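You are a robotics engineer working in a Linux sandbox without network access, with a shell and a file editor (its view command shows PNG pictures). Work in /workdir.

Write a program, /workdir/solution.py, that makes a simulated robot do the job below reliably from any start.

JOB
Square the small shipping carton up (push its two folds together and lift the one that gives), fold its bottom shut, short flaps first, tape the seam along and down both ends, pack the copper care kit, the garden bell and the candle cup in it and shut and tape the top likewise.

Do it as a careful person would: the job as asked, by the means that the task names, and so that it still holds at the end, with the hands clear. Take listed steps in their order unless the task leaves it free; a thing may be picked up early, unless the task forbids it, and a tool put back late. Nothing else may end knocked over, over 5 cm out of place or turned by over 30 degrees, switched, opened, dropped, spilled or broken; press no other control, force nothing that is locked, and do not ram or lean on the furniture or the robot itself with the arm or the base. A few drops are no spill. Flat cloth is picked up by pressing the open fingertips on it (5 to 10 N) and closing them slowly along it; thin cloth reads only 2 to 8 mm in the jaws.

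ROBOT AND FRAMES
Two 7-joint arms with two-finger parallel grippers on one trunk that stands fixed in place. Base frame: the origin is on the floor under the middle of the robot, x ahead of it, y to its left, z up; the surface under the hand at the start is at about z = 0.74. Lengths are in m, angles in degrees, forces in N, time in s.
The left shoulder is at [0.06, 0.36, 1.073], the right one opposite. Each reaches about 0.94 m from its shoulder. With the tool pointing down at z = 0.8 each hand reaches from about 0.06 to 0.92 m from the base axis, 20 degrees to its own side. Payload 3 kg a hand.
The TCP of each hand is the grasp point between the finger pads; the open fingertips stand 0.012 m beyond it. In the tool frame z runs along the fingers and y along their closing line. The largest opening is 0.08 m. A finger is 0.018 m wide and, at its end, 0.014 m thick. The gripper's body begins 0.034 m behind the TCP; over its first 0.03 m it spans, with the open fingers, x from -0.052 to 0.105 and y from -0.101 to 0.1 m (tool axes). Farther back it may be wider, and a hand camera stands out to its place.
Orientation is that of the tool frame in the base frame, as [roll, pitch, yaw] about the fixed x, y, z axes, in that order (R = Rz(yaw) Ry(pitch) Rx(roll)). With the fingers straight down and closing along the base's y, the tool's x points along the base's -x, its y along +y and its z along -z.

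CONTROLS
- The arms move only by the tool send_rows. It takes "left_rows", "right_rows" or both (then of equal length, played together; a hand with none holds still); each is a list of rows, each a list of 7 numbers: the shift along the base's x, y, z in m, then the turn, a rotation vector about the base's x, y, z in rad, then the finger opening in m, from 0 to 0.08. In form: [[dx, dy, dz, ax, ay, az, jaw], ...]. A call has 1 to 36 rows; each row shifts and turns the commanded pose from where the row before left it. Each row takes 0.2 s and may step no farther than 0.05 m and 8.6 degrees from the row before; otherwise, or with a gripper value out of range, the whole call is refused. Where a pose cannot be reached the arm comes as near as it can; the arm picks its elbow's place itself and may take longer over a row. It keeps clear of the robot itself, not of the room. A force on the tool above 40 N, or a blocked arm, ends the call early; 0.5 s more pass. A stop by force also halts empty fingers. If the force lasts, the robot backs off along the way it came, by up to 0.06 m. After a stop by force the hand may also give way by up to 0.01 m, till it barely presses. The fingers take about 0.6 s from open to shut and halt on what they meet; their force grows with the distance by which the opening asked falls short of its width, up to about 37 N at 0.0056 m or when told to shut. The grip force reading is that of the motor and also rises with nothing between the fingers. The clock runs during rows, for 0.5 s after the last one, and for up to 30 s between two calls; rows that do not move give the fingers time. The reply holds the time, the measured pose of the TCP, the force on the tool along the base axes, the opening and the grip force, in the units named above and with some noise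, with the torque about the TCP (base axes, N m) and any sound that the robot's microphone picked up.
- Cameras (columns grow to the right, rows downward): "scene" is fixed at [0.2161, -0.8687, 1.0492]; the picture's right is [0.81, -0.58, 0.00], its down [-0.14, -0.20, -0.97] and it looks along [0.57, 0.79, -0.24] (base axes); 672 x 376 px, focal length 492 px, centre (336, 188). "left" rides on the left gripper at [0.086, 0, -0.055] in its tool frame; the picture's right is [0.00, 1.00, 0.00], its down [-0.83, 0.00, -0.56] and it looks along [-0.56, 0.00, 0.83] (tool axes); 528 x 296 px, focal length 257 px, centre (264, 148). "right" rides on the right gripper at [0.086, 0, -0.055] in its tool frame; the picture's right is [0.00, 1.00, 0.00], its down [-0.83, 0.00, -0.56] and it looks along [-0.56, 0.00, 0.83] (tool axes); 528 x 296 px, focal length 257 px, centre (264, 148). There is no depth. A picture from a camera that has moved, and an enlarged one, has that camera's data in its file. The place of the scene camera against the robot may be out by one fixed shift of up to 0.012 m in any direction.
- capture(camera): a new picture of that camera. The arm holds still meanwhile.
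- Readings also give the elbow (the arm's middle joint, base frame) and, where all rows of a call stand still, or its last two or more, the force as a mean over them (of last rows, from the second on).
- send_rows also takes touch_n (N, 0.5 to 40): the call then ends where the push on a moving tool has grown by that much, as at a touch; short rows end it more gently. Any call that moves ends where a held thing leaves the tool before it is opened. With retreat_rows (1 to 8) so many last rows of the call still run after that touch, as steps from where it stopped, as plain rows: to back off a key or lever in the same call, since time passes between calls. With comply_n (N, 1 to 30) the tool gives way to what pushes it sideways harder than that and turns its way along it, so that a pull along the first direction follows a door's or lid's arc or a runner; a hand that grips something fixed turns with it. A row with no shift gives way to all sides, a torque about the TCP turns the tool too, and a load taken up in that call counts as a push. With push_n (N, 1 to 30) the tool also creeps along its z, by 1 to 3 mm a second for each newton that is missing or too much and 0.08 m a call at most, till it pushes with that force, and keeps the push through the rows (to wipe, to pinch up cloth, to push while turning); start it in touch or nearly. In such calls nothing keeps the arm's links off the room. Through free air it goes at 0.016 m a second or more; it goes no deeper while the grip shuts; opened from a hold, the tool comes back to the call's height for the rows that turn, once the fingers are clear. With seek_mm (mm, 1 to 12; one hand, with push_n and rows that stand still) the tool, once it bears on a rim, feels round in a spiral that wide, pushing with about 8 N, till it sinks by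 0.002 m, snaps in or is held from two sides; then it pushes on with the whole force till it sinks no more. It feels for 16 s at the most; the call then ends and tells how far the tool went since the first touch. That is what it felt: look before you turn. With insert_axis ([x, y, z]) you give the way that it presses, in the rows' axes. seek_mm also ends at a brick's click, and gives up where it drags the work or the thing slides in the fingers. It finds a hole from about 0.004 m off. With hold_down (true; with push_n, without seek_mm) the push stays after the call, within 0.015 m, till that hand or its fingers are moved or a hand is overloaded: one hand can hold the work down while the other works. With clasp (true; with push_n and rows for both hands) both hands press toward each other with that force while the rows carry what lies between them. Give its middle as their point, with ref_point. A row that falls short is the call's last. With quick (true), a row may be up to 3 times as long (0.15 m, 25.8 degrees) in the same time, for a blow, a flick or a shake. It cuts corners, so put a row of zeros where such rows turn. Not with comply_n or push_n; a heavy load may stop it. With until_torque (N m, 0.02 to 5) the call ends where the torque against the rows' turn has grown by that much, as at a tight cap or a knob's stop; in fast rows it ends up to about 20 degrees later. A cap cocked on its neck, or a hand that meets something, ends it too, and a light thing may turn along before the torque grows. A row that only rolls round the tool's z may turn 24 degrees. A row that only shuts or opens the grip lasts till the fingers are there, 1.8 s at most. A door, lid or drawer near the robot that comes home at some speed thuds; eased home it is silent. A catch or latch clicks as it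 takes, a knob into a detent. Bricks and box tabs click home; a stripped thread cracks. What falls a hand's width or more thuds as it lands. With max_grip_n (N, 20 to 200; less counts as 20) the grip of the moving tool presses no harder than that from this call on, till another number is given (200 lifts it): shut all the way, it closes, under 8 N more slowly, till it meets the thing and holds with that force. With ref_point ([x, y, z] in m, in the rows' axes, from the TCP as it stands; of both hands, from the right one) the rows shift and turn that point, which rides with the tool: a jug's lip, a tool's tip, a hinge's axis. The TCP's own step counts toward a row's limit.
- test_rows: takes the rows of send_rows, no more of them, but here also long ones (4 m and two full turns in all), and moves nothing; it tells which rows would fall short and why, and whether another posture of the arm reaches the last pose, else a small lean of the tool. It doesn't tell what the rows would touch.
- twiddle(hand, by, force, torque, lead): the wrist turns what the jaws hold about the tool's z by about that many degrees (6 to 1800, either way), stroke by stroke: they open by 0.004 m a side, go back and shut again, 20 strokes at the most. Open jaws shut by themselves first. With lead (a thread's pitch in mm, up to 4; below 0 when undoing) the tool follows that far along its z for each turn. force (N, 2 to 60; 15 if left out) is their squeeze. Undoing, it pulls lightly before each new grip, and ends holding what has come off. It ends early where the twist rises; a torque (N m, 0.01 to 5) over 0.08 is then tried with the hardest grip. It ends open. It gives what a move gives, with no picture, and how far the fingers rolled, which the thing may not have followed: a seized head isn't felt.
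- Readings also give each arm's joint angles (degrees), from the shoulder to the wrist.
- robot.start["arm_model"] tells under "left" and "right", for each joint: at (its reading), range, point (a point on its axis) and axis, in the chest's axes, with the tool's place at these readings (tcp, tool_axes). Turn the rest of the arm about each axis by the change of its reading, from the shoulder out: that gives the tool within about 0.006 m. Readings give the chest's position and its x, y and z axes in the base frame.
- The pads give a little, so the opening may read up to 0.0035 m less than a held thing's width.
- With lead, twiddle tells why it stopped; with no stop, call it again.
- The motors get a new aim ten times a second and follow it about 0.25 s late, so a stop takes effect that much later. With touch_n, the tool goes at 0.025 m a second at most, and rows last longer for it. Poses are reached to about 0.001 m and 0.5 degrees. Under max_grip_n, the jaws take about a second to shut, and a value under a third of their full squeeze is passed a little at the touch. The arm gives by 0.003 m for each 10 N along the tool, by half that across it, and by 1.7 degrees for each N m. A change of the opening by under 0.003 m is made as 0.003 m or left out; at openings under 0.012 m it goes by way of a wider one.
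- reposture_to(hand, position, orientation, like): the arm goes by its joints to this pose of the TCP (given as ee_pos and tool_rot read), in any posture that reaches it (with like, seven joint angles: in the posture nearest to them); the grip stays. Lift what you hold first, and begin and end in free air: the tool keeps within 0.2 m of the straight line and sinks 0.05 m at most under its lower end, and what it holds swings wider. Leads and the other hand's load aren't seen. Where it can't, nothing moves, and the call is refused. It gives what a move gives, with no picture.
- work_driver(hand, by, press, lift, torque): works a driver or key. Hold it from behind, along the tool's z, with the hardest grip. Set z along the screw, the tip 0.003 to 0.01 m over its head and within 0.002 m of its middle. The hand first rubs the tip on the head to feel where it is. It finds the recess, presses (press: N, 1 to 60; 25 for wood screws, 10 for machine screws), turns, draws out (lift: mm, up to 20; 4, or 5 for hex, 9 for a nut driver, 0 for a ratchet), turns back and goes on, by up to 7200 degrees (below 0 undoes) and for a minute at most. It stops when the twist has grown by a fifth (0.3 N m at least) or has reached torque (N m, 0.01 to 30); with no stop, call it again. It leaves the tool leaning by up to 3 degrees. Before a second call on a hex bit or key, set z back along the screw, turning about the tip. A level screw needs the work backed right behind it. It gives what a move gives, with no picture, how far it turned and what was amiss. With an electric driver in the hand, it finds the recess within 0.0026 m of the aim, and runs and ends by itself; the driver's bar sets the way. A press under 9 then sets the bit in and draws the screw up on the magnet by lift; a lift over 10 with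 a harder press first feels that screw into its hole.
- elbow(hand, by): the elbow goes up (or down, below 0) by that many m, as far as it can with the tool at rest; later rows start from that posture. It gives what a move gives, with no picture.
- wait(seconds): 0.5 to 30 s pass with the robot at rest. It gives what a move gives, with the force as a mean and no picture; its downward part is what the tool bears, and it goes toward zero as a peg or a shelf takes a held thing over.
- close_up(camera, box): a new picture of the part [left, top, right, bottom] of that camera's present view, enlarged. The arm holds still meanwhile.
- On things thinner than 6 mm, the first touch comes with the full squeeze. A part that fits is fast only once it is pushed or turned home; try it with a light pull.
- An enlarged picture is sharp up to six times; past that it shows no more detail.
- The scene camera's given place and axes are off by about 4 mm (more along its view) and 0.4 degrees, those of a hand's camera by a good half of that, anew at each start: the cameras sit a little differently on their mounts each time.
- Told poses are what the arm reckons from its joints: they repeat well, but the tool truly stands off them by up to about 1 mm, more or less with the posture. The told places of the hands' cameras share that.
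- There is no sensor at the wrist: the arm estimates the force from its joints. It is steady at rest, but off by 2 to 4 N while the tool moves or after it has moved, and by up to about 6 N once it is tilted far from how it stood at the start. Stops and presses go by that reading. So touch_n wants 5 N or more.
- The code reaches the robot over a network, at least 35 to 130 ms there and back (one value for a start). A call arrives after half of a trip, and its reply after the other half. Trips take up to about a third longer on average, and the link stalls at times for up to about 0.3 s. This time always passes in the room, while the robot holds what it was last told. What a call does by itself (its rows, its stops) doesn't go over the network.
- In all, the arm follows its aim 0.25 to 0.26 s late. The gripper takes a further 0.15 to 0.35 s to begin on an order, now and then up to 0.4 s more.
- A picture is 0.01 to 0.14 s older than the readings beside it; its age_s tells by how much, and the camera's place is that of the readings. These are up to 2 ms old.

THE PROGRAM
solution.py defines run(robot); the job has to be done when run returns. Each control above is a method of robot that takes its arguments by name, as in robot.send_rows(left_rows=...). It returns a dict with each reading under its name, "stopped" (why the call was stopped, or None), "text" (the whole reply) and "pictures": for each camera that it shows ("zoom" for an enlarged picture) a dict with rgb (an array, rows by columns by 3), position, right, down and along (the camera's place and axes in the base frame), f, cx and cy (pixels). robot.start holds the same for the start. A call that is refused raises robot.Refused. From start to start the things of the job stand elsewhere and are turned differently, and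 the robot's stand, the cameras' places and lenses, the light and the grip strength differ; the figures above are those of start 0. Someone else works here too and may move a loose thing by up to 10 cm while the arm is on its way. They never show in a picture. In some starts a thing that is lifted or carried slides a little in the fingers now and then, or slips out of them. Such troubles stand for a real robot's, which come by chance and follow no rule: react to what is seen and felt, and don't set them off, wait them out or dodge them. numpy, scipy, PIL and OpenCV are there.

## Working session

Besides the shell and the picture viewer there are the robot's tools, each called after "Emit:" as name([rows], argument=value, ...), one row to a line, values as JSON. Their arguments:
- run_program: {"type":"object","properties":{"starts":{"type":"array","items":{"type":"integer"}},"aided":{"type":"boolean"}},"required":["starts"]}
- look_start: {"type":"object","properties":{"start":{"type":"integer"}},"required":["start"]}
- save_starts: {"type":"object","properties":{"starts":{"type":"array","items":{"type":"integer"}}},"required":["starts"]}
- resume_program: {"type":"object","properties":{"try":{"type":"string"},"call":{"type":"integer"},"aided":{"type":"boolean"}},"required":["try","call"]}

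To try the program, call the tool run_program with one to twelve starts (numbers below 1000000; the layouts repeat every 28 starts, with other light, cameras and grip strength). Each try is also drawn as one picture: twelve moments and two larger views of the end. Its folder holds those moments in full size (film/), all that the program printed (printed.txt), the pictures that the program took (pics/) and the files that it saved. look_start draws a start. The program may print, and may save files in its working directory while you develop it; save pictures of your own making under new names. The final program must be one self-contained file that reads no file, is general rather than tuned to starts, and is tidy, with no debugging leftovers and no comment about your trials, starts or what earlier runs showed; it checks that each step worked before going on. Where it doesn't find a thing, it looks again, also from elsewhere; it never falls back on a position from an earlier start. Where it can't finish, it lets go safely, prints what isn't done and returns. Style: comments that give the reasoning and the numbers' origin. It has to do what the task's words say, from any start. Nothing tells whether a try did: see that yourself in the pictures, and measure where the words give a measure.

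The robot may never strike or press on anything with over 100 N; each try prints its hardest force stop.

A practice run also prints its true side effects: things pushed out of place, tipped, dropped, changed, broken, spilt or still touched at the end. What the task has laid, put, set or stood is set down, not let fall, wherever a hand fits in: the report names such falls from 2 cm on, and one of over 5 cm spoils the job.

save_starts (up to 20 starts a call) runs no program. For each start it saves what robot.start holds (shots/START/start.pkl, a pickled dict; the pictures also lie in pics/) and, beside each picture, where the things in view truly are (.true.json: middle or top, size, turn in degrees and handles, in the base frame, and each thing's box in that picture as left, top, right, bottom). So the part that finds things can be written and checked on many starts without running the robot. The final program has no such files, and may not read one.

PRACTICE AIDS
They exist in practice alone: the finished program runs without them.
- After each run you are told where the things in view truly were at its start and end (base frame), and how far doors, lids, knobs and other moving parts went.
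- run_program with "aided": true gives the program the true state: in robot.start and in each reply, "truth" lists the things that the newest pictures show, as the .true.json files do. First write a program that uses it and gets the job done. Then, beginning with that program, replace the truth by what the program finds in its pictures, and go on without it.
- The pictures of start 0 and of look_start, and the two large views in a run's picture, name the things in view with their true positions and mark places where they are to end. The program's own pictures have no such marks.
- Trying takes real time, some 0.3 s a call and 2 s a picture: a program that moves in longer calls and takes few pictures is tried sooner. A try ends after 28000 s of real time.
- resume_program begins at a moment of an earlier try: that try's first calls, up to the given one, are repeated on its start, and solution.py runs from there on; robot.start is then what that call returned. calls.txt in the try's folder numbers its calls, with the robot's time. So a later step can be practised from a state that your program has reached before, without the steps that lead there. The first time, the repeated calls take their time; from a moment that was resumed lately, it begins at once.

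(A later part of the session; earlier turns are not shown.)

```bash
cd /workdir; cat src/a_head.py src/b_arms.py src/c_things.py
```

```text
"""Set up a flat shipping carton, tape its bottom, pack three things, tape its top.

The work is done at one place in front of the robot that both arms reach well:
  1. the goods are parked to the left of that place and the flat carton is slid onto it,
  2. the carton is squared into a tube and stood on its top flaps,
  3. the bottom, now uppermost, is folded (short flaps first) and taped,
  4. the box is turned over and packed, and the top is folded and taped the same way.
Things are found by fitting their known shapes to the hand cameras' pictures. Every step
looks first and checks afterwards, and is repeated if the check fails.

Lengths are in m, angles in degrees, all in the robot's base frame unless said otherwise.
"""
from collections import namedtuple
from itertools import islice

import cv2
import numpy as np
from scipy.spatial.transform import Rotation

# ---------------------------------------------------------------------------------------
# Geometry
# ---------------------------------------------------------------------------------------
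EX, EY, EZ = np.eye(3)
DOWN = np.diag([-1.0, 1.0, -1.0])   # fingers down, closing along y, camera toward the robot
TABLE = 0.74                        # height of the table top


def vec(*values):
    return np.array(values, float)


def unit(v):
    return v / np.linalg.norm(v)


def sin(degrees):
    return np.sin(np.radians(degrees))


def cos(degrees):
    return np.cos(np.radians(degrees))


def wrap(angle, period=360.0):
    """The equivalent angle that is nearest to zero."""
    return (angle + period / 2) % period - period / 2


def heading(degrees):
    return vec(cos(degrees), sin(degrees), 0)


def azimuth(v):
    return np.degrees(np.arctan2(v[1], v[0]))


def at_height(p, z):
    return vec(p[0], p[1], z)


def rot(axis, degrees):
    return Rotation.from_rotvec(unit(axis) * np.radians(degrees)).as_matrix()


def rotvec(R):
    return Rotation.from_matrix(R).as_rotvec()


def matrix(rotation_vector):
    return Rotation.from_rotvec(rotation_vector).as_matrix()


def leaning(toward, lean=0.0):
    """Tool axes with the camera on the side `toward` (an azimuth) and the fingers tilted
    from straight down by `lean` to that side, which lifts the camera."""
    return rot(EZ, toward) @ rot(EY, -lean) @ np.diag([1.0, -1.0, -1.0])


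class Trouble(Exception):
    """A step did not go as planned. It may be tried again."""


# ---------------------------------------------------------------------------------------
# Arms
# ---------------------------------------------------------------------------------------
Pose = namedtuple("Pose", "p R jaw", defaults=(None, None))   # None: stays as it is
HANDS = ("left", "right")
SIDE = {"left": 1, "right": -1}
SHOULDER = {hand: vec(0.06, 0.36 * SIDE[hand], 1.073) for hand in HANDS}
OPEN = 0.08
CAMERA_AT = vec(0.086, 0, -0.055)          # hand camera, tool frame
CAMERA_ALONG = unit(vec(-0.56, 0, 0.83))
# Fingers are 18 mm wide and end 12 mm beyond the TCP, so these are the two edges of their
# ends. A tool that leans touches with one of them.
TIP_CAMERA_SIDE = vec(0.009, 0, 0.012)
TIP_FAR_SIDE = vec(-0.009, 0, 0.012)
TIP_MIDDLE = vec(0, 0, 0.012)
# The last joint spans 328 degrees. As a twist about the vertical from DOWN, the middle of
# that span is here; a hand must not be turned through the side opposite to it.
TWIST_MIDDLE = {"left": -60.0, "right": 60.0}


def tip_pose(point, R, jaw=None, tip=TIP_CAMERA_SIDE):
    """The pose that puts an edge of the fingertips at `point`."""
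    return Pose(point - R @ tip, R, jaw)


def view_pose(target, turn, slant, distance):
    """The pose from which the hand camera sees `target` in the middle of its picture,
    `slant` off the vertical, looking toward the azimuth `turn`."""
    R = rot(EZ, turn) @ rot(EY, 34.0 - slant) @ DOWN      # the camera is mounted at 34 degrees
    return Pose(target - R @ (CAMERA_ALONG * distance + CAMERA_AT), R, OPEN)


def swing_twist(hand, R):
    """Split a tool orientation into its lean (a rotation vector) and its twist."""
    axis = np.cross(-EZ, R[:, 2])
    size = np.linalg.norm(axis)
    swing = axis / max(size, 1e-9) * np.arctan2(size, -R[2, 2])
    twist = azimuth((matrix(swing).T @ R @ DOWN.T)[:, 0])
    return swing, TWIST_MIDDLE[hand] + wrap(twist - TWIST_MIDDLE[hand])


class Arms:
    """Turns absolute poses into the robot's relative rows, and failures into Trouble."""

    def __init__(self, robot):
        self.robot = robot
        self.reading = robot.start
        self.heard = ""
        self.aim = {}
        for hand in HANDS:
            self.aim[hand] = self.pose(hand)

    def pose(self, hand):
        angles = self.reading[hand + "_tool_rot"]
        return Pose(vec(*self.reading[hand + "_ee_pos"]),
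                    Rotation.from_euler("xyz", angles, degrees=True).as_matrix(),
                    self.gap(hand))

    def gap(self, hand):
        return min(max(self.reading[hand + "_finger_gap"], 0.0), OPEN)

    def force(self, hand):
        return vec(*self.reading[hand + "_ft_force"])

    def _aim_from_reading(self, hands):
        for hand in hands:
            self.aim[hand] = self.pose(hand)._replace(jaw=self.aim[hand].jaw)

    def _filled(self, pose, before):
        return Pose(*(old if new is None else new for new, old in zip(pose, before)))

    def move(self, speed=0.2, turn=35.0, touch=None, **ways):
        """Move in straight lines through `left=` and/or `right=`, each a Pose or a list
        of them (lists of equal length are played together). Speeds are in m/s and deg/s.
        With `touch` (N) the move ends at a contact; returns whether it did."""
        ways = {h: [way] if isinstance(way, Pose) else way for h, way in ways.items()}
        rows = {hand: [] for hand in ways}
        now = {hand: self.aim[hand] for hand in ways}
        for poses in zip(*ways.values()):
            goal = {h: self._filled(pose, now[h]) for h, pose in zip(ways, poses)}
            step = {h: np.r_[goal[h].p - now[h].p, rotvec(goal[h].R @ now[h].R.T)] for h in ways}
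            # A row lasts 0.2 s and may go 0.05 m and 8.6 degrees.
            count = max(max(np.linalg.norm(s[:3]) / min(0.2 * speed, 0.049),
                            np.degrees(np.linalg.norm(s[3:])) / min(0.2 * turn, 8.4))
                        for s in step.values())
            count = max(1, int(np.ceil(count - 1e-6)))
            for hand in ways:
                rows[hand] += [[*map(float, step[hand] / count), float(goal[hand].jaw)]] * count
            now = goal
        options = {} if touch is None else {"touch_n": touch}
        for first in range(0, len(next(iter(rows.values()))), 36):
            part = {hand: rows[hand][first:first + 36] for hand in ways}
            try:
                reply = self.robot.send_rows(**{h + "_rows": part[h] for h in ways}, **options)
            except self.robot.Refused as refusal:
                raise Trouble(f"a move was refused ({refusal})")
            self.reading = reply
            self.heard += "".join(line for line in reply["text"].splitlines() if "heard" in line)
            for hand in ways:
                p, R, jaw = self.aim[hand]
                for row in part[hand]:
                    p, R, jaw = p + row[:3], matrix(row[3:6]) @ R, row[6]
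                self.aim[hand] = Pose(p, R, jaw)
            if reply["stopped"] or "out of reach" in reply["text"]:
                self._aim_from_reading(ways)
                reason = reply["stopped"] or "a pose was out of reach"
                if touch is not None and "as was asked" in reason:
                    return True
                raise Trouble(reason)
        return False

    def _legs(self, ways):
        """Cut free-air moves into legs along which lean and twist change evenly and
        apart, so that the wrist takes the way round that its last joint allows."""
        ways = {h: [way] if isinstance(way, Pose) else way for h, way in ways.items()}
        legs = {hand: [] for hand in ways}
        now = {hand: self.aim[hand] for hand in ways}
        for poses in zip(*ways.values()):
            goal = {h: self._filled(pose, now[h]) for h, pose in zip(ways, poses)}
            ends = {h: (*swing_twist(h, now[h].R), *swing_twist(h, goal[h].R)) for h in ways}
            count = 1 + int(max(abs(e[3] - e[1]) for e in ends.values()) / 33)
            for hand, (swing0, twist0, swing1, twist1) in ends.items():
                for t in np.arange(1, count + 1) / count:
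                    lean = matrix(swing0 + t * (swing1 - swing0))
                    R = lean @ rot(EZ, twist0 + t * (twist1 - twist0)) @ DOWN
                    p = now[hand].p + t * (goal[hand].p - now[hand].p)
                    legs[hand].append(Pose(p, R, goal[hand].jaw))
            now = goal
        return legs

    def fly(self, speed=0.24, **ways):
        """Like move, but through free air. On arrival the aim is set to the measured
        pose, which clears any offset that earlier stops have left."""
        # Two rows at rest let the arm catch up with its aim before it is read.
        legs = {hand: way + way[-1:] * 2 for hand, way in self._legs(ways).items()}
        self.move(speed=speed, turn=42, **legs)
        self._aim_from_reading(ways)

    def can_fly(self, hand, way):
        rows, now = [], self.aim[hand]
        for pose in self._legs({hand: way})[hand]:
            rows.append([*map(float, np.r_[pose.p - now.p, rotvec(pose.R @ now.R.T)]), OPEN])
            now = pose
        try:
            return "every row is in reach" in self.robot.test_rows(**{hand + "_rows": rows})["text"]
        except self.robot.Refused:
            return False

    def shifted(self, hand, by, jaw=None):
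        return Pose(self.aim[hand].p + by, None, jaw)

    def grip(self, hand, jaw):
        """Open or shut the fingers and return their opening once they have come to rest."""
        self.move(**{hand: [Pose(None, None, jaw)] * 3})
        return self.gap(hand)

    def wait(self, seconds):
        self.reading = self.robot.wait(seconds=seconds)

    def take_posture(self, hand, joints):
        """The elbow drifts with every move. Bring it back, the hand staying where it is."""
        if np.abs(vec(*self.reading[hand + "_joint angles"]) - joints).max() > 8:
            try:
                self.reading = self.robot.reposture_to(
                    hand=hand, position=self.reading[hand + "_ee_pos"],
                    orientation=self.reading[hand + "_tool_rot"], like=list(joints))
            except self.robot.Refused:
                self.raise_elbow(hand)
            self._aim_from_reading([hand])

    def raise_elbow(self, hand):
        self.reading = self.robot.elbow(hand=hand, by=0.3)



# ---------------------------------------------------------------------------------------
# The things of the job (sizes measured on them)
# ---------------------------------------------------------------------------------------
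BOARD = 0.0036           # thickness of the corrugated board
HALF_LONG = 0.1118       # middle of the box to the middle of a short wall
HALF_SHORT = 0.0768      # middle of the box to the middle of a long wall
WALL = 0.111             # height of the walls
FLAP = 0.075             # hinge to free edge
FLAT_SHEAR = -88.0       # the flat carton is a tube that is sheared this far


def block(low, high):
    """The corners of a block whose edges run along the axes."""
    return np.array([(x, y, z) for x in (low[0], high[0]) for y in (low[1], high[1])
                     for z in (low[2], high[2])], float)


def rings(*profile):
    """Points of a body of revolution about z, from (height, radius) pairs."""
    around = np.arange(0, 360, 10)
    return np.vstack([np.column_stack([r * cos(around), r * sin(around), np.full(len(around), z)])
                      for z, r in profile])


class Box(namedtuple("Box", "stance centre yaw shear flaps", defaults=(0.0, (0.0,) * 4))):
    """The carton. `stance` is "lying" (on a long wall), "inverted" (on its top flaps) or
    "upright". `centre` is the point of the table under its middle, `yaw` the direction
    of the long walls and `shear` how far the short walls lean that way. On the flat
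    carton, yaw thus points from the raised fold, which gives, to the other one.
    `flaps` holds how far the upper flaps are bent inward: the short ones at +along and
    -along, then the long ones at +across and -across."""

    @property
    def is_flat(self):
        return self.shear < -80

    @property
    def along(self):
        return heading(self.yaw)

    @property
    def across(self):
        return heading(self.yaw + 90)

    @property
    def hinge(self):
        """Height over the table of the upper long flaps' hinges."""
        return FLAP + WALL + 0.0005 if self.stance == "inverted" else WALL + 0.002

    def point(self, along, across, up):
        """A point in the box's own directions; `up` counts from the long flaps' hinges."""
        return self.centre + along * self.along + across * self.across + (self.hinge + up) * EZ

    def shape(self):
        """Convex parts: the four upper flaps, the walls as one, and straight lower flaps."""
        long, short = HALF_LONG - BOARD / 2, HALF_SHORT - BOARD / 2     # inside
        if self.stance == "lying":
            wide, axis = EZ, -self.across
            middle = self.centre + (BOARD + short * cos(self.shear)) * EZ
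        else:
            wide, axis, middle = self.across, EZ, self.point(0, 0, -WALL / 2)
        slanted = wide * cos(self.shear) + self.along * sin(self.shear)
        square = self.along * cos(self.shear) - wide * sin(self.shear)
        # Of each wall: the middle of its inside, its direction, its outward normal and
        # its half length. The short flaps are hinged one board lower than the long ones.
        sides = [(middle + s * long * self.along, slanted, s * square, short, BOARD) for s in (1, -1)]
        sides += [(middle + s * short * slanted, self.along, s * wide, long, 0.0) for s in (1, -1)]
        upper, walls, lower = [], [], []
        for (inside, direction, out, half, lowered), angle in zip(sides, self.flaps):
            centre = inside + out * BOARD / 2
            panel = block((-half, -BOARD / 2, -WALL / 2), (half, BOARD / 2, WALL / 2))
            flap = block((0.002 - half, -BOARD / 2, 0), (half - 0.002, BOARD / 2, FLAP))
            bent = [direction, out * cos(angle) + axis * sin(angle), axis * cos(angle) - out * sin(angle)]
            hinge = (WALL / 2 + 0.001 - lowered) * axis
            walls.append(centre + panel @ [direction, out, axis])
            upper.append(centre + hinge + flap @ bent)
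            lower.append(centre - hinge + flap @ [direction, out, -axis])
        return upper + [np.vstack(walls)] + ([] if self.stance == "upright" else lower)


SIZE = {"kit": (0.092, 0.050, 0.032), "bell": (0.053, 0.053, 0.051), "cup": (0.049, 0.049, 0.038)}
GOOD_SHAPE = {
    "kit": [block((-0.045, -0.0247, 0), (0.045, 0.0247, 0.033))],
    "bell": [rings((0, 0.0263), (0.002, 0.0263), (0.011, 0.0225)),
             rings((0.011, 0.0225), (0.024, 0.0205), (0.032, 0.016), (0.038, 0.0107), (0.041, 0.003))],
    "cup": [rings((0, 0.0225), (0.038, 0.0233))]}


class Good(namedtuple("Good", "name centre yaw tipped", defaults=(0.0, False))):
    """A thing to be packed; `centre` is the point of the table under its middle. Tipped,
    the kit lies on a long side and the round ones lie with their axis along `yaw`."""

    @property
    def tilt(self):
        return rot(EX if self.name == "kit" else EY, 90 * self.tipped)

    @property
    def size(self):
        return np.abs(self.tilt @ SIZE[self.name])

    @property
    def round(self):
        return self.name != "kit" and not self.tipped

    def shape(self):
        R = rot(EZ, self.yaw) @ self.tilt
        return [self.centre + self.size[2] / 2 * EZ + (part - SIZE[self.name][2] / 2 * EZ) @ R.T
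                for part in GOOD_SHAPE[self.name]]


GUN_HEIGHT = 0.029                      # of the gun's origin, as it lies
ROLL_AT, ROLL_RADIUS = vec(0.1295, 0.027, 0), 0.053
ROLLER_AT = vec(0.2368, -0.0324, 0)     # the pressure roller, 12 mm in radius
HANDLE = np.vstack([block((-0.058, -y, -z), (0.0685, y, z)) for y, z in ((0.0105, 0.0135), (0.006, 0.018))])
ROLL = ROLL_AT + rings((-0.0235, ROLL_RADIUS), (0.027, ROLL_RADIUS))
HUB = ROLL_AT + rings((0.0257, 0.037))

# The gun is held by the very front of its handle: what the roller presses with is limited
# by the leverage that prises the jaws open. The camera is over the handle's rear, which
# keeps the last joint in its range from one end wall to the other. In the gun's frame:
GUN_GRIP = Pose(vec(0.062, 0, 0), leaning(180, -10))


def slid_grip(slide):
    """GUN_GRIP after the gun has slid in the jaws by (x, z, turn about y)."""
    back = rot(EY, -slide[2])
    return Pose(GUN_GRIP.p - back @ vec(slide[0], 0, slide[1]), back @ GUN_GRIP.R)


class Gun(namedtuple("Gun", "p R")):
    """The tape gun's frame: origin in the middle of the handle, x toward the nose, z along
    the axis of the roll (up as it lies on the table)."""

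    def place(self, points):
        return self.p + points @ self.R.T
```

```bash
cd /workdir; cat src/d_1_views.py
```

```text
# ---------------------------------------------------------------------------------------
# Pictures, and fitting a known shape to them
# ---------------------------------------------------------------------------------------
def ramp(x, low, high):
    return np.clip((x - low) / (high - low), 0, 1)


# Colours by two ratios that shade does not change: warm = log(R/B), green = log(G/sqrt(RB)),
# both 0 on the table. Measured (warm, green): floor and tissue box (0.15, 0), board
# (0.5 to 0.9, 0.05), copper (0.7, -0.05), tape (1.1, 0.2), the gun's red (1, -0.5), the
# kit's blue (-0.8, 0) and the cup's green (-0.1, 0.3). The limits lie between these.
COLOURS = {
    "brown": lambda warm, green: ramp(warm, 0.15, 0.4) * ramp(green, -0.3, -0.15),
    "copper": lambda warm, green: ramp(warm, 0.4, 0.6) * ramp(green, 0.05, 0.0),
    "orange": lambda warm, green: ramp(warm, 0.6, 0.9) * ramp(green, 0.02, 0.12),
    "red": lambda warm, green: ramp(warm, 0.1, 0.3) * ramp(green, -0.1, -0.25),
    "red or orange": lambda warm, green: ramp(warm, 0.25, 0.6),
    "blue": lambda warm, green: ramp(warm, -0.2, -0.45),
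    "green": lambda warm, green: ramp(warm, 0.45, 0.25) * ramp(green, 0.06, 0.16),
    "green or brown": lambda warm, green: np.maximum(ramp(warm, 0.15, 0.4), ramp(green, 0.06, 0.16)),
}


def sample(image, pixels):
    """Interpolated values at an array of (column, row); 0 outside the picture."""
    pixels = np.clip(pixels, -9, 9999).astype(np.float32)
    return cv2.remap(image, pixels[..., 0], pixels[..., 1], cv2.INTER_LINEAR)


class View:
    """A hand camera's picture. A shape is a list of convex parts, each an array of points."""

    def __init__(self, hand, picture, pose, white, mount):
        self.hand, self.picture, self.mount = hand, picture, mount
        self.position = vec(*picture["position"])
        self.axes = np.array([picture[axis] for axis in ("right", "down", "along")], float)
        # The added 4 keeps the grain of black pixels from passing for colour.
        self.rgb = ((picture["rgb"] + 4.0) / white).astype(np.float32)
        red, green, blue = cv2.split(np.log(cv2.GaussianBlur(self.rgb, (0, 0), 0.7)))
        self.warm, self.green, self.light = red - blue, green - (red + blue) / 2, green
        self.masks = {}
        finger = np.vstack([block((-0.012, -0.002, -0.03), (0.012, 0.016, 0.014)),
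                            block((-0.014, 0.004, -0.03), (0.014, 0.03, -0.015))]) + pose.jaw / 2 * EY
        self.free = 1 - self.draw([pose.p + finger * (1, side, 1) @ pose.R.T for side in (1, -1)])

    def mask(self, colour):
        if colour not in self.masks:
            mask = self.masks[colour] = COLOURS[colour](self.warm, self.green).astype(np.float32)
            if colour == "blue":       # fill in the kit's white lettering
                for patch in cv2.findContours(np.uint8(mask > 0.9), cv2.RETR_EXTERNAL, cv2.CHAIN_APPROX_SIMPLE)[0]:
                    cv2.fillConvexPoly(mask, cv2.convexHull(patch), 1)
        return self.masks[colour]

    def in_camera(self, points, mount=None):
        """`mount` is how the camera sits off its told place: a turn and a shift."""
        mount = self.mount if mount is None else mount
        return ((points - self.position) @ self.axes.T - mount[3:]) @ matrix(mount[:3])

    def project(self, points, mount=None):
        local = self.in_camera(points, mount)
        flat = local[..., :2] / np.maximum(local[..., 2:], 0.003)
        # Pixel (0, 0) covers the picture's coordinates from 0 to 1.
        return self.picture["f"] * flat + (self.picture["cx"] - 0.5, self.picture["cy"] - 0.5)

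    def faces(self, shape):
        return all(self.in_camera(part)[:, 2].min() > 0.003 for part in shape)

    def draw(self, shape):
        canvas = np.zeros(self.rgb.shape[:2], np.float32)
        for part in shape:
            corners = np.round(self.project(part) * 16).astype(np.int32)
            cv2.fillConvexPoly(canvas, cv2.convexHull(corners), 1, shift=4)
        return canvas

    def ignore(self, shape):
        self.free *= 1 - self.draw(shape)

    def share(self, shape, colour):
        """How much of what is in sight of a shape has this colour."""
        area = self.draw(shape) * self.free
        return float((area * self.mask(colour)).sum() / max(area.sum(), 1))

    def from_above(self, image, xs, ys, z):
        """The image as it falls on a level plane: a row for each x, a column for each y."""
        return sample(image, self.project(np.stack(np.meshgrid(xs, ys, z, indexing="ij"), -1)[:, :, 0]))

    def outline(self, shape):
        """Spots 3 pixels apart round the shape's outline, as far as it is in sight: the
        two points that each lies between, how far between, its pixel and its normal."""
        pixels = self.project(np.vstack(shape))
        ends, first = [], 0
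        for part in shape:
            hull = cv2.convexHull(pixels[first:first + len(part)].astype(np.float32), returnPoints=False)
            ends.append(first + np.column_stack([hull, np.roll(hull, -1)]))
            first += len(part)
        ends = np.vstack(ends)
        sides = pixels[ends[:, 1]] - pixels[ends[:, 0]]
        reached = np.cumsum(np.linalg.norm(sides, axis=1) + 1e-9)
        way = np.arange(0, reached[-1], 3.0)
        side = np.searchsorted(reached, way)
        length = np.diff(reached, prepend=0)[side]
        between = (1 - (reached[side] - way) / length)[:, None]
        spots = pixels[ends[side, 0]] + between * sides[side]
        normals = sides[side, ::-1] * (1, -1) / length[:, None]
        drawn = self.draw(shape)
        inner, outer = (spots - 2.5 * normals)[None], (spots + 2.5 * normals)[None]
        keep = ((sample(drawn * self.free, inner) > 0.9) & (sample((1 - drawn) * self.free, outer) > 0.9))[0]
        return ends[side][keep], between[keep], spots[keep], normals[keep]

    def edges(self, spots, normals, colour, reach):
        """How far along each normal the colour ends, in pixels; NaN where it does not."""
        steps = np.arange(-reach - 3, reach + 3.1, 0.5)
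        pixels = spots[:, None] + steps[:, None] * normals[:, None]
        kernel = np.r_[0, np.ones(5), 0, -np.ones(5), 0].astype(np.float32)[None] / 5
        drop = cv2.filter2D(sample(self.mask(colour), pixels), -1, kernel)[:, 6:-6]
        best = np.argmax(drop - 0.2 * np.abs(steps[6:-6]) / reach, axis=1)
        rows = np.arange(len(spots))[:, None]
        window = rows, best[:, None] + np.arange(13)
        # To a fraction of a pixel: each colour across the edge is a blend of those on
        # its two sides, and the inner one's parts add up to the edge's place.
        colours = sample(self.rgb, pixels)[window]
        inner, outer = colours[:, :2].mean(axis=1)[:, None], colours[:, -2:].mean(axis=1)[:, None]
        plane = np.cross(inner, outer)
        of_inner = np.maximum((np.cross(colours, outer) * plane).sum(axis=2), 0)
        of_outer = np.maximum((np.cross(inner, colours) * plane).sum(axis=2), 0)
        blend = (of_inner / (of_inner + of_outer + 1e-12))[:, 2:-2]
        found = (drop[rows[:, 0], best] > 0.4) & (sample(self.free, pixels)[window].min(axis=1) > 0.9)
        return np.where(found, steps[best + 6] + 0.5 * (blend.sum(axis=1) - 4.5), np.nan)


def overlap(views, shape, colour):
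    """Pixels of the shape that have the colour, less those that have not."""
    return sum(float((view.draw(shape) * view.free * (2 * view.mask(colour) - 1)).sum()) for view in views)


def climb(score, start, strides):
    """Raise a score by steps along one parameter at a time, halving them four times."""
    best, top = vec(*start), score(start)
    for scale in (1, 0.5, 0.25, 0.125, 0.0625):
        for _ in range(8):
            before = top
            for step in np.diag(strides)[np.nonzero(strides)] * scale:
                for trial in (best + step, best - step):
                    value = score(trial)
                    if value > top:
                        best, top = trial, value
                        break
            if top == before:
                break
    return best


def fit(views, shapes, start, spread, mounts=None):
    """Move the outlines of shapes(parameters), a dict by colour, onto the pictures' edges.
    `spread` is how far each parameter may be expected to be off its start. With
    mounts(parameters), a dict by hand, the cameras' mounts are fitted too.
    Returns the parameters and the share of the outline that has met an edge."""
    start, spread = vec(*start), vec(*spread)

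    def mount(view, x):
        return mounts(x)[view.hand] if mounts else view.mount

    def misses(x):
        points = {colour: np.vstack(shape) for colour, shape in shapes(x).items()}
        parts = []
        for view, colour, ends, between, goals, normals in matches:
            a, b = view.project(points[colour], mount(view, x))[ends.T]
            parts.append(((a + between * (b - a) - goals) * normals).sum(axis=1))
        return np.concatenate(parts)

    x = start
    for reach in (9, 5, 3, 2):
        matches, total = [], 0
        for view in views:
            view.mount = mount(view, x)
            for colour, shape in shapes(x).items():
                ends, between, spots, normals = view.outline(shape)
                if len(spots) and view.faces(shape):
                    total += len(spots)
                    offsets = view.edges(spots, normals, colour, reach)
                    goals, found = spots + offsets[:, None] * normals, np.isfinite(offsets)
                    matches.append((view, colour, ends[found], between[found], goals[found], normals[found]))
        if total < 12:
            return x, 0.0
        for _ in range(3):
            miss = misses(x)
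            slope = np.column_stack([(misses(x + step) - miss) * 1000 for step in np.diag(spread) / 1000])
            # Edges of other things count the less the farther off they are. Neighbouring
            # spots err alike, so each is only trusted to about 2 pixels.
            weighted = slope.T / (1 + (miss / (0.35 * reach)) ** 2) / 2 ** 2
            x = x - spread * np.linalg.solve(weighted @ slope + np.eye(len(x)),
                                             weighted @ miss + (x - start) / spread)
    return x, float((np.abs(misses(x)) < 1.5).sum() / total)
```

```bash
cd /workdir; cat src/d_2_eyes.py
```

```text
# ---------------------------------------------------------------------------------------
# Finding the things
# ---------------------------------------------------------------------------------------
GOOD_COLOUR = {"kit": "blue", "bell": "brown", "cup": "green or brown"}
NEAREST = 0.0165                                # the hand cameras' least distance
CELL = 0.004                                   # of the maps of the table
MAP_X = np.arange(0.44, 0.98, CELL)            # up to the leaflet, whose drawings are brown too
MAP_Y = np.arange(-0.85, 0.52, CELL)


def disc(radius):
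    """A kernel that averages a map over a disc."""
    steps = np.arange(-int(radius / CELL), int(radius / CELL) + 1) * CELL
    inside = (np.hypot(*np.meshgrid(steps, steps)) <= radius).astype(np.float32)
    return inside / inside.sum()


def peaks(response, count):
    """The places on the table of a map's highest peaks, at least 40 mm apart."""
    response, places = response.copy(), []
    for _ in range(count):
        row, column = np.unravel_index(np.argmax(response), response.shape)
        if response[row, column] < 0.15:
            break
        places.append(vec(MAP_X[row], MAP_Y[column], TABLE))
        cv2.circle(response, (int(column), int(row)), int(0.04 / CELL), 0, -1)
    return places


def colour_map(views, colour, height):
    """Where the views show a colour at this height over the table."""
    def total(image_of):
        return sum(view.from_above(image_of(view), MAP_X, MAP_Y, TABLE + height) for view in views)
    return total(lambda view: view.free * view.mask(colour)) / np.maximum(total(lambda view: view.free), 1)


def moved(thing, x):
    return thing._replace(centre=vec(x[0], x[1], TABLE), yaw=x[2])


class Eyes:
    """Each find_ method returns a thing as it is seen now, or raises Trouble."""

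    def __init__(self, robot, arms):
        self.robot, self.arms = robot, arms
        self.mount = {hand: np.zeros(6) for hand in HANDS}
        self.white = {}
        self.views = []         # the newest ones

    def shoot(self, *hands):
        views = self.views = []
        for hand in hands:
            picture = self.robot.capture(camera=hand)["pictures"][hand]
            if hand not in self.white:
                self.white[hand] = self.table_colour(View(hand, picture, self.arms.pose(hand), 1.0, self.mount[hand]))
            views.append(View(hand, picture, self.arms.pose(hand), self.white[hand], self.mount[hand]))
        return views

    @staticmethod
    def table_colour(view):
        """Each camera has its own colour cast, which its first picture of the table shows."""
        xs, ys = np.arange(0.6, 0.87, 0.01), np.arange(-0.6, 0.26, 0.01)
        free, warm, rgb = (view.from_above(image, xs, ys, TABLE) for image in (view.free, view.warm, view.rgb))
        bare = (free > 0.9) & (warm < np.percentile(warm[free > 0.9], 20) + 0.25)
        return np.median(rgb[bare] / rgb[bare][:, 1:2], axis=0) * np.median(rgb[bare][:, 1])

    @staticmethod
    def find_left_edge(view):
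        """The y at which the pale table top drops into the dark."""
        ys = np.arange(0.56, 0.2, -0.002)
        brightness = view.from_above(np.exp(view.light), np.arange(0.58, 0.86, 0.005), ys, TABLE)
        return ys[3:-3][np.argmax(np.median(brightness[:, 6:] - brightness[:, :-6], axis=0))]

    # ----- carton ----------------------------------------------------------------------
    def find_flat(self, views):
        brown = colour_map(views, "brown", 0.01) - colour_map(views, "orange", 0.01)
        for place in peaks(cv2.filter2D(brown, -1, disc(0.15)), 1):
            guess = Box("lying", place, 90.0, FLAT_SHEAR)
            rough = max((climb(lambda x: overlap(views, moved(guess, x).shape(), "brown"),
                               (*place[:2], yaw), (0.03, 0.03, 16)) for yaw in (45, 90, 135)),
                        key=lambda x: overlap(views, moved(guess, x).shape(), "brown"))
            # The dark slots between the upper layer's flaps are 35 mm off the middle,
            # away from the fold that gives.
            flat = moved(guess, rough)
            if self.slots(views, flat._replace(yaw=flat.yaw + 180)) > self.slots(views, flat):
                flat = flat._replace(yaw=wrap(flat.yaw + 180))
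            x, met = fit(views, lambda x: {"brown": moved(flat, x).shape()}, (*flat.centre[:2], flat.yaw), (0.02, 0.02, 5))
            if met > 0.4 and max(view.share(moved(flat, x).shape(), "brown") for view in views) > 0.95:
                return moved(flat, x)
        raise Trouble("the flat carton is not in sight")

    @staticmethod
    def slots(views, flat):
        """How much darker than the board the darkest line near the slots' place is."""
        across = np.r_[-0.12:-0.065:0.005, 0.065:0.12:0.005][None, :, None]
        points = flat.centre + 0.009 * EZ + np.arange(0.02, 0.05, 0.001)[:, None, None] * flat.along + across * flat.across
        lines = [sample(view.light, view.project(points)).mean(axis=1) for view in views]
        return max(np.median(line) - line.min() for line in lines)

    def calibrate(self, views, flat):
        """Fit the cameras' mounts together with the flat carton, seen from several sides.
        The mounts are known to be off by about 0.25 degrees and 2 to 3 mm."""
        def mounts(x):
            return {"left": x[3:9], "right": x[9:]}

        x, met = fit(views, lambda x: {"brown": moved(flat, x).shape()}, np.r_[flat.centre[:2], flat.yaw, np.zeros(12)],
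                     [0.02, 0.02, 5] + [0.005, 0.005, 0.005, 0.002, 0.002, 0.003] * 2, mounts)
        if met < 0.7:
            raise Trouble("the pictures of the flat carton do not agree")
        self.mount = mounts(x)
        return moved(flat, x)

    def find_box(self, views, guesses):
        """The first of the guesses that can be made to fit well, else the best one."""
        best, top = None, 0.55
        for guess in guesses:
            box, met = self.fit_box(views, guess)
            if met > top:
                best, top = box, met
            if top > 0.75:
                break
        self.met = top
        if best is None:
            raise Trouble("the carton is not in sight")
        return best

    @staticmethod
    def fit_box(views, guess):
        def box(x):
            return moved(guess, x)._replace(shear=x[3], flaps=tuple(x[4:]))

        def score(x):
            # A flap inside the others' outline is taken to be as expected.
            return overlap(views, box(x).shape(), "brown") - 3 * np.abs(x[4:] - guess.flaps).sum()

        standing = guess.stance != "lying"
        x = np.r_[guess.centre[:2], guess.yaw, guess.shear, guess.flaps]
        x = climb(score, x, (0.04, 0.04, 16, 4 if standing else 24, 0, 0, 0, 0))
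        for index in range(4, 8) if standing else ():
            x = max((np.where(np.arange(8) == index, angle, x) for angle in (x[index], *range(-90, 100, 10))), key=score)
        x = climb(score, x, (0.008, 0.008, 4, 4, 0, 0, 0, 0))
        x, met = fit(views, lambda x: {"brown": box(x).shape()}, x, [0.01, 0.01, 4, 4] + [12 if standing else 2] * 4)
        return box(x), met

    @staticmethod
    def has_moved(views, box):
        """Whether a place 2 cm or more away explains the pictures clearly better."""
        views = [view for view in views if view.faces(box.shape())]

        def score(x):
            return overlap(views, moved(box, x).shape(), "brown")

        here = np.r_[box.centre[:2], box.yaw]
        best = climb(score, here, (0.04, 0.04, 0))
        return np.linalg.norm(best - here) > 0.02 and score(best) - score(here) > 0.05 * abs(score(best))

    @staticmethod
    def short_flap_angles(views, box):
        """Folded short flaps lie inside the box's outline. Their free edges are sought
        as the step from their lit top to the dark inside."""
        angles = np.arange(66.0, 125)
        found = []
        for end in (1, -1):
            slanted = box.across * cos(box.shear) + box.along * sin(box.shear)
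            inward = -end * np.cross(slanted, EZ)
            hinge = box.point(end * HALF_LONG, 0, -BOARD) + np.linspace(-0.06, 0.06, 25)[:, None] * slanted
            directions = (sin(angles)[:, None] * inward + cos(angles)[:, None] * EZ)[:, None]
            steps, counts = 0, 0
            for view in views:
                # The long flap and wall on the camera's side hide a part.
                side = np.sign((view.position - box.centre) @ box.across)
                wall = block((-HALF_LONG, side * HALF_SHORT, -WALL), (HALF_LONG, side * HALF_SHORT, 0))
                clear = view.free * (1 - view.draw([box.shape()[2 if side > 0 else 3],
                                                    np.array([box.point(*corner) for corner in wall])]))
                on, off = (view.project(hinge + (FLAP + beyond) * directions) for beyond in (-0.003, 0.003))
                seen = sample(clear, on) * sample(clear, off)
                steps += (seen * np.clip(sample(view.light, on) - sample(view.light, off), -0.5, 1)).sum(axis=1)
                counts += seen.sum(axis=1)
            response = steps / np.maximum(counts, 8)
            strong = np.maximum(response - 0.75 * response.max(), 0)
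            found.append(float(strong @ angles / strong.sum()) if response.max() > 0.15 else 0.0)
        return found

    @staticmethod
    def is_taped(view, box, end):
        """Whether there is tape on both sides of the seam for 30 mm down the far (1) or the
        near (-1) wall. From the near end the whole top is checked too."""
        def covered(line):
            def warmth(across):
                return sample(view.warm, view.project(np.array([[box.point(x, across, z) for x, z in line]])))

            # Seen at a slant the glossy tape pales, but it stays 0.28 warmer than the board.
            board = np.median([warmth(-0.05), warmth(0.05)])
            return all(np.mean(warmth(across) > board + 0.13) > 0.8 for across in (-0.008, 0.008))

        return (covered([(end * (HALF_LONG + BOARD / 2), up) for up in np.arange(-0.03, -0.007, 0.002)]) and
                (end > 0 or covered([(along, BOARD) for along in np.arange(-0.105, 0.106, 0.005)])))

    # ----- goods -----------------------------------------------------------------------
    @staticmethod
    def is_in_box(name, view, box):
        """From above, each good shows a few hundred pixels of its colour in the opening."""
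        colour = {"kit": "blue", "bell": "copper", "cup": "green"}[name]
        opening = view.draw([np.array([box.point(x, y, 0) for x in (-0.105, 0.105) for y in (-0.07, 0.07)])])
        lit = cv2.blur(view.mask(colour) * (view.light > -2.2), (3, 3)) > 0.7
        return (opening * view.free * lit).sum() > 60

    def find_good(self, name, views, box):
        """On the table, beside the carton. It is only taken to lie tipped over if it does
        not fit standing."""
        for view in views:
            view.ignore(box.shape())
        chart = colour_map(views, GOOD_COLOUR[name], 0.02)
        places = peaks(1.6 * cv2.filter2D(chart, -1, disc(0.024)) - 2 * cv2.filter2D(chart, -1, disc(0.06)), 4)
        best, top = None, 0.5
        for tipped, yaws in ((False, (0, 60, 120) if name == "kit" else (0,)), (True, range(0, 360, 60))):
            needed = top + 0.2 * tipped
            for start in [Good(name, place, yaw, tipped) for place in places for yaw in yaws]:
                good, rating = self.rate_good(views, start)
                if rating > max(top, needed):
                    best, top = good, rating
            if top > 0.75:
                break
        self.met = top
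        if best is None:
            raise Trouble(f"the {name} is not in sight")
        return best

    @staticmethod
    def rate_good(views, start):
        colour = GOOD_COLOUR[start.name]
        turn = 0 if start.round else 16
        x = climb(lambda x: overlap(views, moved(start, x).shape(), colour), (*start.centre[:2], start.yaw), (0.008, 0.008, turn))
        x, met = fit(views, lambda x: {colour: moved(start, x).shape()}, x, (0.01, 0.01, max(turn, 0.001)))
        good = moved(start, x)
        # Seen from above, bell and cup are both copper discs; the cup's wall adds green.
        areas = [view.draw(good.shape()) * view.free for view in views]
        green = sum((area * view.green).sum() for area, view in zip(areas, views)) / max(np.sum(areas), 1)
        if good.name != "kit" and (green > 0.015) != (good.name == "cup"):
            return good, 0.0
        return good, met * min(1.0, max(view.share(good.shape(), colour) for view in views) / 0.7)

    # ----- tape gun --------------------------------------------------------------------
    def find_gun(self, views):
        """The gun as it lies on the table. Its red hub is found first, then its handle."""
        def gun(x):
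            return Gun(vec(x[0], x[1], TABLE + GUN_HEIGHT) - rot(EZ, x[2]) @ ROLL_AT, rot(EZ, x[2]))

        def shapes(x):
            handle, hub, roll = (gun(x).place(part) for part in (HANDLE, HUB, ROLL))
            return {"red": [handle, hub], "red or orange": [handle, roll]}

        def score(x):
            return overlap(views, shapes(x)["red"], "red")

        for place in peaks(cv2.filter2D(colour_map(views, "red", 0.055), -1, disc(0.035)), 2):
            x = max((vec(*place[:2], yaw) for yaw in range(-180, 180, 6)), key=score)
            x, met = fit(views, shapes, climb(score, x, (0.008, 0.008, 4)), (0.01, 0.01, 5))
            self.met = met
            if met > 0.5:
                return gun(x)
        raise Trouble("the tape gun is not in sight")

    def find_slide(self):
        """How the gun sits off GUN_GRIP: (x, z, turn about y) in its own frame, the
        ways in which it can slide between the jaws. The right camera sees its handle from
        30 mm away and a bit of the roll."""
        view, = self.shoot("right")
        tool = self.arms.pose("right")

        def shapes(x):
            # From so near, the rest of the mount's error shows; x[3:] takes it up.
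            R = tool.R @ GUN_GRIP.R.T
            turned = R @ rot(EZ, x[4]) @ rot(EY, x[2])
            gun = Gun(tool.p + R @ vec(x[0], x[3], x[1]) - turned @ GUN_GRIP.p, turned)
            # The camera shows nothing that is nearer than NEAREST, so the handle is cut there.
            handle, forward = gun.place(HANDLE), turned[:, 0]
            missing = np.maximum(NEAREST - view.in_camera(handle)[:, 2], 0)
            handle += np.outer(missing / (forward @ view.axes[2]), forward)
            return {"red": [handle], "red or orange": [handle, gun.place(ROLL)]}

        def score(x):
            return overlap([view], shapes(x)["red"], "red")

        x = max((vec(0, 0, turn, 0, 0) for turn in range(-14, 12)), key=score)
        x = climb(score, x, (0, 0.002, 2, 0.002, 0))
        for _ in range(3):
            x, met = fit([view], shapes, x, (0.005, 0.003, 5, 0.002, 2))
        self.met = met
        # Held too far back, the handle would look the same, but the roll would be missing.
        handle, roll = shapes(x)["red or orange"]
        view.ignore([handle])
        self.roll = view.share([roll], "red or orange")
        if met < 0.18 or view.share([roll], "red or orange") < 0.15:
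            raise Trouble("the gun does not sit in the fingers as it should")
        return x[:3]
```

```bash
cd /workdir; cat src/e_1_plan.py src/e_1b_roller.py
```

```text
# ---------------------------------------------------------------------------------------
# Places, and the planning of grasps
# ---------------------------------------------------------------------------------------
# The box stands here: within both arms' reach, with room to turn it over in front of the
# leaflet, and where the right wrist can follow the tape gun down both of its ends.
WORK = vec(0.68, -0.10, TABLE)
# The hands rest where their cameras see the box from the front left and the front right.
REST = {hand: view_pose(WORK + 0.12 * EZ, -50 * SIDE[hand], 39, 0.5) for hand in HANDS}
REST_JOINTS = {"left": (8, -5, 22, 106, 3, 74, -21), "right": (2, -17, 6, 118, 5, 75, -43)}
# Views of each hand's half of the table. The later ones are for what the first one misses.
LOOKOUTS = {
    "left": [view_pose(vec(x, y, TABLE), turn, slant, 0.57) for x, y, turn, slant in
             ((0.75, 0.12, 0, 22), (0.82, 0.26, 0, 30), (0.80, -0.02, -25, 30), (0.62, 0.12, -40, 15))],
    "right": [view_pose(vec(x, y, TABLE), turn, slant, 0.55) for x, y, turn, slant in
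              ((0.79, -0.48, 0, 27), (0.82, -0.64, -15, 32), (0.80, -0.30, 15, 30), (0.62, -0.48, 30, 15))]}
LEFT_ASIDE = Pose(vec(0.5, 0.48, 1.15), DOWN)      # out of the right arm's way
OVER_ALL = 1.06     # a TCP this high clears the highest flap, 0.26 m over the table

# How the goods are held for packing and where they go. All three are stacked in the 70 mm
# strip that the top's short flaps do not sweep: the kit across the bottom, the bell and
# the cup on it. The hand only fits into the box with its bar along the seam and its camera
# over a long wall, and the leans lift the camera over that wall.
# ahead, up: the TCP from the good's foot; across, height: the TCP in the box.
Packing = namedtuple("Packing", "ahead up lean box_lean across height")
PACKING = {"kit": Packing(0.028, 0.030, 18, 30, -0.030, 0.052),
           "bell": Packing(0.0, 0.024, 28, 28, -0.033, 0.061),
           "cup": Packing(0.0, 0.038, 6, 6, 0.022, 0.075)}
# The goods wait in a row, with room for a finger between them; by preference in this
# order, which has the tallest one farthest from the left wrist.
SLOTS = {"kit": 0.60, "cup": 0.69, "bell": 0.78}
NEAR = 0.72         # this far from its shoulder a hand still takes things in any direction

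Obstacle = namedtuple("Obstacle", "centre yaw size round")


def block_points(low, high):
    axes = [np.linspace(a, b, 2 + int((b - a) / 0.015)) for a, b in zip(low, high)]
    return np.stack(np.meshgrid(*axes), -1).reshape(-1, 3)


# The open hand in its tool frame: fingers, bar, motor and camera.
HAND_POINTS = np.vstack([
    block_points((-0.009, 0.036, -0.034), (0.009, 0.054, 0.012)),
    block_points((-0.009, -0.054, -0.034), (0.009, -0.036, 0.012)),
    block_points((-0.024, -0.101, -0.064), (0.024, 0.101, -0.034)),
    block_points((-0.052, -0.03, -0.1), (-0.03, 0.03, -0.06)),
    block_points((0.074, -0.02, -0.086), (0.113, 0.02, -0.047))])


def distance_to(points, thing):
    """How far points are beside or above a thing on the table (negative: inside it)."""
    local = (points - thing.centre) @ rot(EZ, thing.yaw)
    if thing.round:
        beside = np.hypot(local[:, 0], local[:, 1]) - thing.size[0] / 2
    else:
        beside = (np.abs(local[:, :2]) - vec(*thing.size[:2]) / 2).max(axis=1)
    return np.maximum(beside, local[:, 2] - thing.size[2])


def clearance(pose, obstacles):
    """The least distance between the open hand and the obstacles or, for all but the
    fingers, the table. The leaflet leans back from x = 0.91, or from behind the good."""
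    points = HAND_POINTS @ pose.R.T + pose.p
    body = points[HAND_POINTS[:, 2] < -0.033]
    behind = max(0.91, pose.p[0] + 0.06) + 0.3 * (body[:, 2] - TABLE) - body[:, 0]
    return min([body[:, 2].min() - TABLE, behind.min()] + [distance_to(points, o).min() for o in obstacles])


def outward(hand, p):
    """The level way from a shoulder to a point."""
    return at_height(p - SHOULDER[hand], 0)


def strain(hand, pose):
    """0 where an arm reaches a pose with ease, 1 near its limits (from the arm model):
    0.715 m from the shoulder to the wrist, which is 0.207 m behind the TCP and 0.088 m off
    the tool's axis; the ends of the last joint; and the end of the one before it, which
    lets the fingers lean outward by 30 degrees at 0.55 m and by 45 degrees at 0.65 m."""
    to_shoulder = SHOULDER[hand] - (pose.p - 0.207 * pose.R[:, 2])
    axial = to_shoulder @ pose.R[:, 2]
    stretch = np.hypot(axial, np.linalg.norm(to_shoulder - axial * pose.R[:, 2]) - 0.088)
    twist = SIDE[hand] * swing_twist(hand, pose.R)[1]
    out = outward(hand, pose.p)
    bend = np.degrees(np.arcsin(unit(out) @ pose.R[:, 2])) - 150 * (np.linalg.norm(out) - 0.55)
    return max(0.0, (stretch - 0.64) / 0.055, (twist - 75) / 25, (-190 - twist) / 30, (bend - 20) / 10)


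def footprint(thing):
    corners = np.array([(x, y, 0) for x in (-0.5, 0, 0.5) for y in (-0.5, 0, 0.5)]) * thing.size
    return corners @ rot(EZ, thing.yaw).T + thing.centre


def room_around(good, obstacles):
    return min([0.05] + [distance_to(footprint(good), obstacle).min() for obstacle in obstacles])


def grasps(hand, good, ahead, up, leans, obstacles):
    """Ways to take a good, the best first, as (pose, toward, lean)."""
    rated = []
    for toward in np.arange(-180, 180, 15) if good.round else (good.yaw, good.yaw + 180):
        for lean in leans:
            pose = Pose(good.centre + ahead * heading(toward) + up * EZ, leaning(toward, lean), OPEN)
            room = clearance(pose, obstacles)
            load = max(strain(hand, pose), strain(hand, pose._replace(p=pose.p + 0.1 * EZ)))
            if room > 0.003 and load < 1.4:
                cost = load + max(0.0, 0.02 - room) / 0.01 + abs(lean) / 100
                rated.append((cost + abs(wrap(toward + 90)) / 1000, pose, toward, lean))
    return [entry[1:] for entry in sorted(rated, key=lambda entry: entry[0])]


def transfers(hand, good, places, obstacles):
    """Ways to bring a good to one of the places, the best first, as (grasp, goal).
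    A good at the very end of the reach is taken with the tips of the fingers."""
    usual = grasps(hand, good, 0.0, 0.024, (0, 10, 20, 30, 40), obstacles)
    utmost = grasps(hand, good, 0.016 - good.size[0] / 2, packing(good).up, (45,), obstacles)
    for grasp, toward, lean in usual[:8] + utmost[:3]:
        turns = (0, -30, 30, -60, 60, -90, 90) if good.round else (wrap(-90 - toward), wrap(90 - toward))
        for place in places:
            for turn in sorted(turns, key=abs):
                goal = Pose(place.centre + rot(EZ, turn) @ (grasp.p - good.centre), leaning(toward + turn, lean))
                if strain(hand, goal) < 0.9 and clearance(goal, obstacles) > 0.008:
                    yield grasp, goal
                    break


def packing(good):
    """A cup that lies on its side has to be held lower, by its widest part."""
    how = PACKING[good.name]
    lower = 0.012 if good.tipped and good.name == "cup" else 0.0
    return how._replace(up=how.up - lower, height=how.height - lower)


# ---------------------------------------------------------------------------------------
# Guiding the tape gun
# ---------------------------------------------------------------------------------------
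def gun_way(gun, grip, clearance):
    """The hand's poses from over a lying gun to where it hangs nose down to the right of
    the box. As it is turned, its nose (0.187 m from the fingers) stays `clearance` over
    the table, so it cannot fall far."""
    start, yaw = gun.place(GUN_GRIP.p), azimuth(gun.R[:, 0])
    way = []
    for t in np.linspace(0, 1, 7):
        early, tilt = min(1.5 * t, 1.0), 90 * t
        R = rot(EZ, yaw + early * wrap(-90 - yaw)) @ rot(EY, tilt)
        p = at_height(start + early * (vec(0.64, -0.42, 0) - start),
                      TABLE + clearance + 0.187 * sin(tilt) + GUN_HEIGHT * cos(tilt))
        way.append(Pose(p + R @ (grip.p - GUN_GRIP.p), R @ grip.R))
    return way


class Roller:
    """Moves the gun in the right hand by its roller. A place is (along, up, nose): the
    roller's axle over the seam, in the box's directions and from the top of the shut
    flaps, with the gun pointing down but its nose `nose` degrees ahead of its handle."""

    def __init__(self, arms, eyes, box):
        self.arms, self.eyes, self.box = arms, eyes, box
        self.slide = np.zeros(3)
        self.sunk = 0.0                      # how much shorter the gun has felt than it is
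        self.place = 0.134, -0.051, 8        # 8 mm off the far wall, at the strip's foot

    def pose(self, along, up, nose=0.0):
        box, grip = self.box, slid_grip(self.slide)
        forward = sin(nose) * box.along - cos(nose) * EZ
        R = np.column_stack([forward, np.cross(-box.across, forward), -box.across])
        return Pose(box.point(along, 0, BOARD + up) + self.sunk * forward + R @ (grip.p - ROLLER_AT), R @ grip.R)

    def come_beside(self):
        """Over the far wall the arm would be stretched too far, so the gun comes from the side."""
        p, R, _ = self.pose(*self.place)
        self.arms.fly(right=Pose(p - vec(0.01, 0.14, 0), R))
        self.follow_slide()

    def roll(self, *places, speed=0.03):
        self.place = places[-1]
        self.arms.move(right=[self.pose(*place) for place in places], speed=speed, turn=20)

    def press(self, place, normal):
        """Set the roller with 9 N on a face of the box, which with the arm gives by 0.4 mm
        for each newton. Returns whether that force was reached."""
        free = self.arms.force("right")
        for _ in range(4):
            self.roll(place, speed=0.015)
            missing = 9 - (self.arms.force("right") - free) @ normal
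            if abs(missing) < 3:
                return True
            self.sunk += missing / 2500
        return False

    def follow_slide(self):
        """Look whether the gun has slid in the jaws, and allow for it from now on: 4 degrees
        would put the tape 12 mm off the seam. Changes within the camera's error are left out.
        Returns whether there was a change."""
        seen = self.eyes.find_slide()
        if (np.abs(seen) > (0.018, 0.012, 11)).any():
            raise Trouble("the gun has slid too far in the fingers")
        changed = np.abs(seen - self.slide) > (0.009, 0.0025, 1.3)
        if changed[0]:
            self.sunk = 0.0
        # A shift across the handle and a turn look much alike, so they go together.
        self.slide = np.where([changed[0], changed[1:].any(), changed[1:].any()], seen, self.slide)
        return changed.any()

    def leave(self):
        """Off the box and away to the right, which cuts the tape while the box is still held."""
        along, up = self.place[:2]
        away = 0.03 * EZ if abs(along) < 0.11 and up > 0 else 0.02 * np.sign(along) * self.box.along
        p = self.arms.pose("right").p
        self.arms.move(right=[Pose(p + away), Pose(p + away - vec(0.01, 0.17, 0))], speed=0.1)
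```

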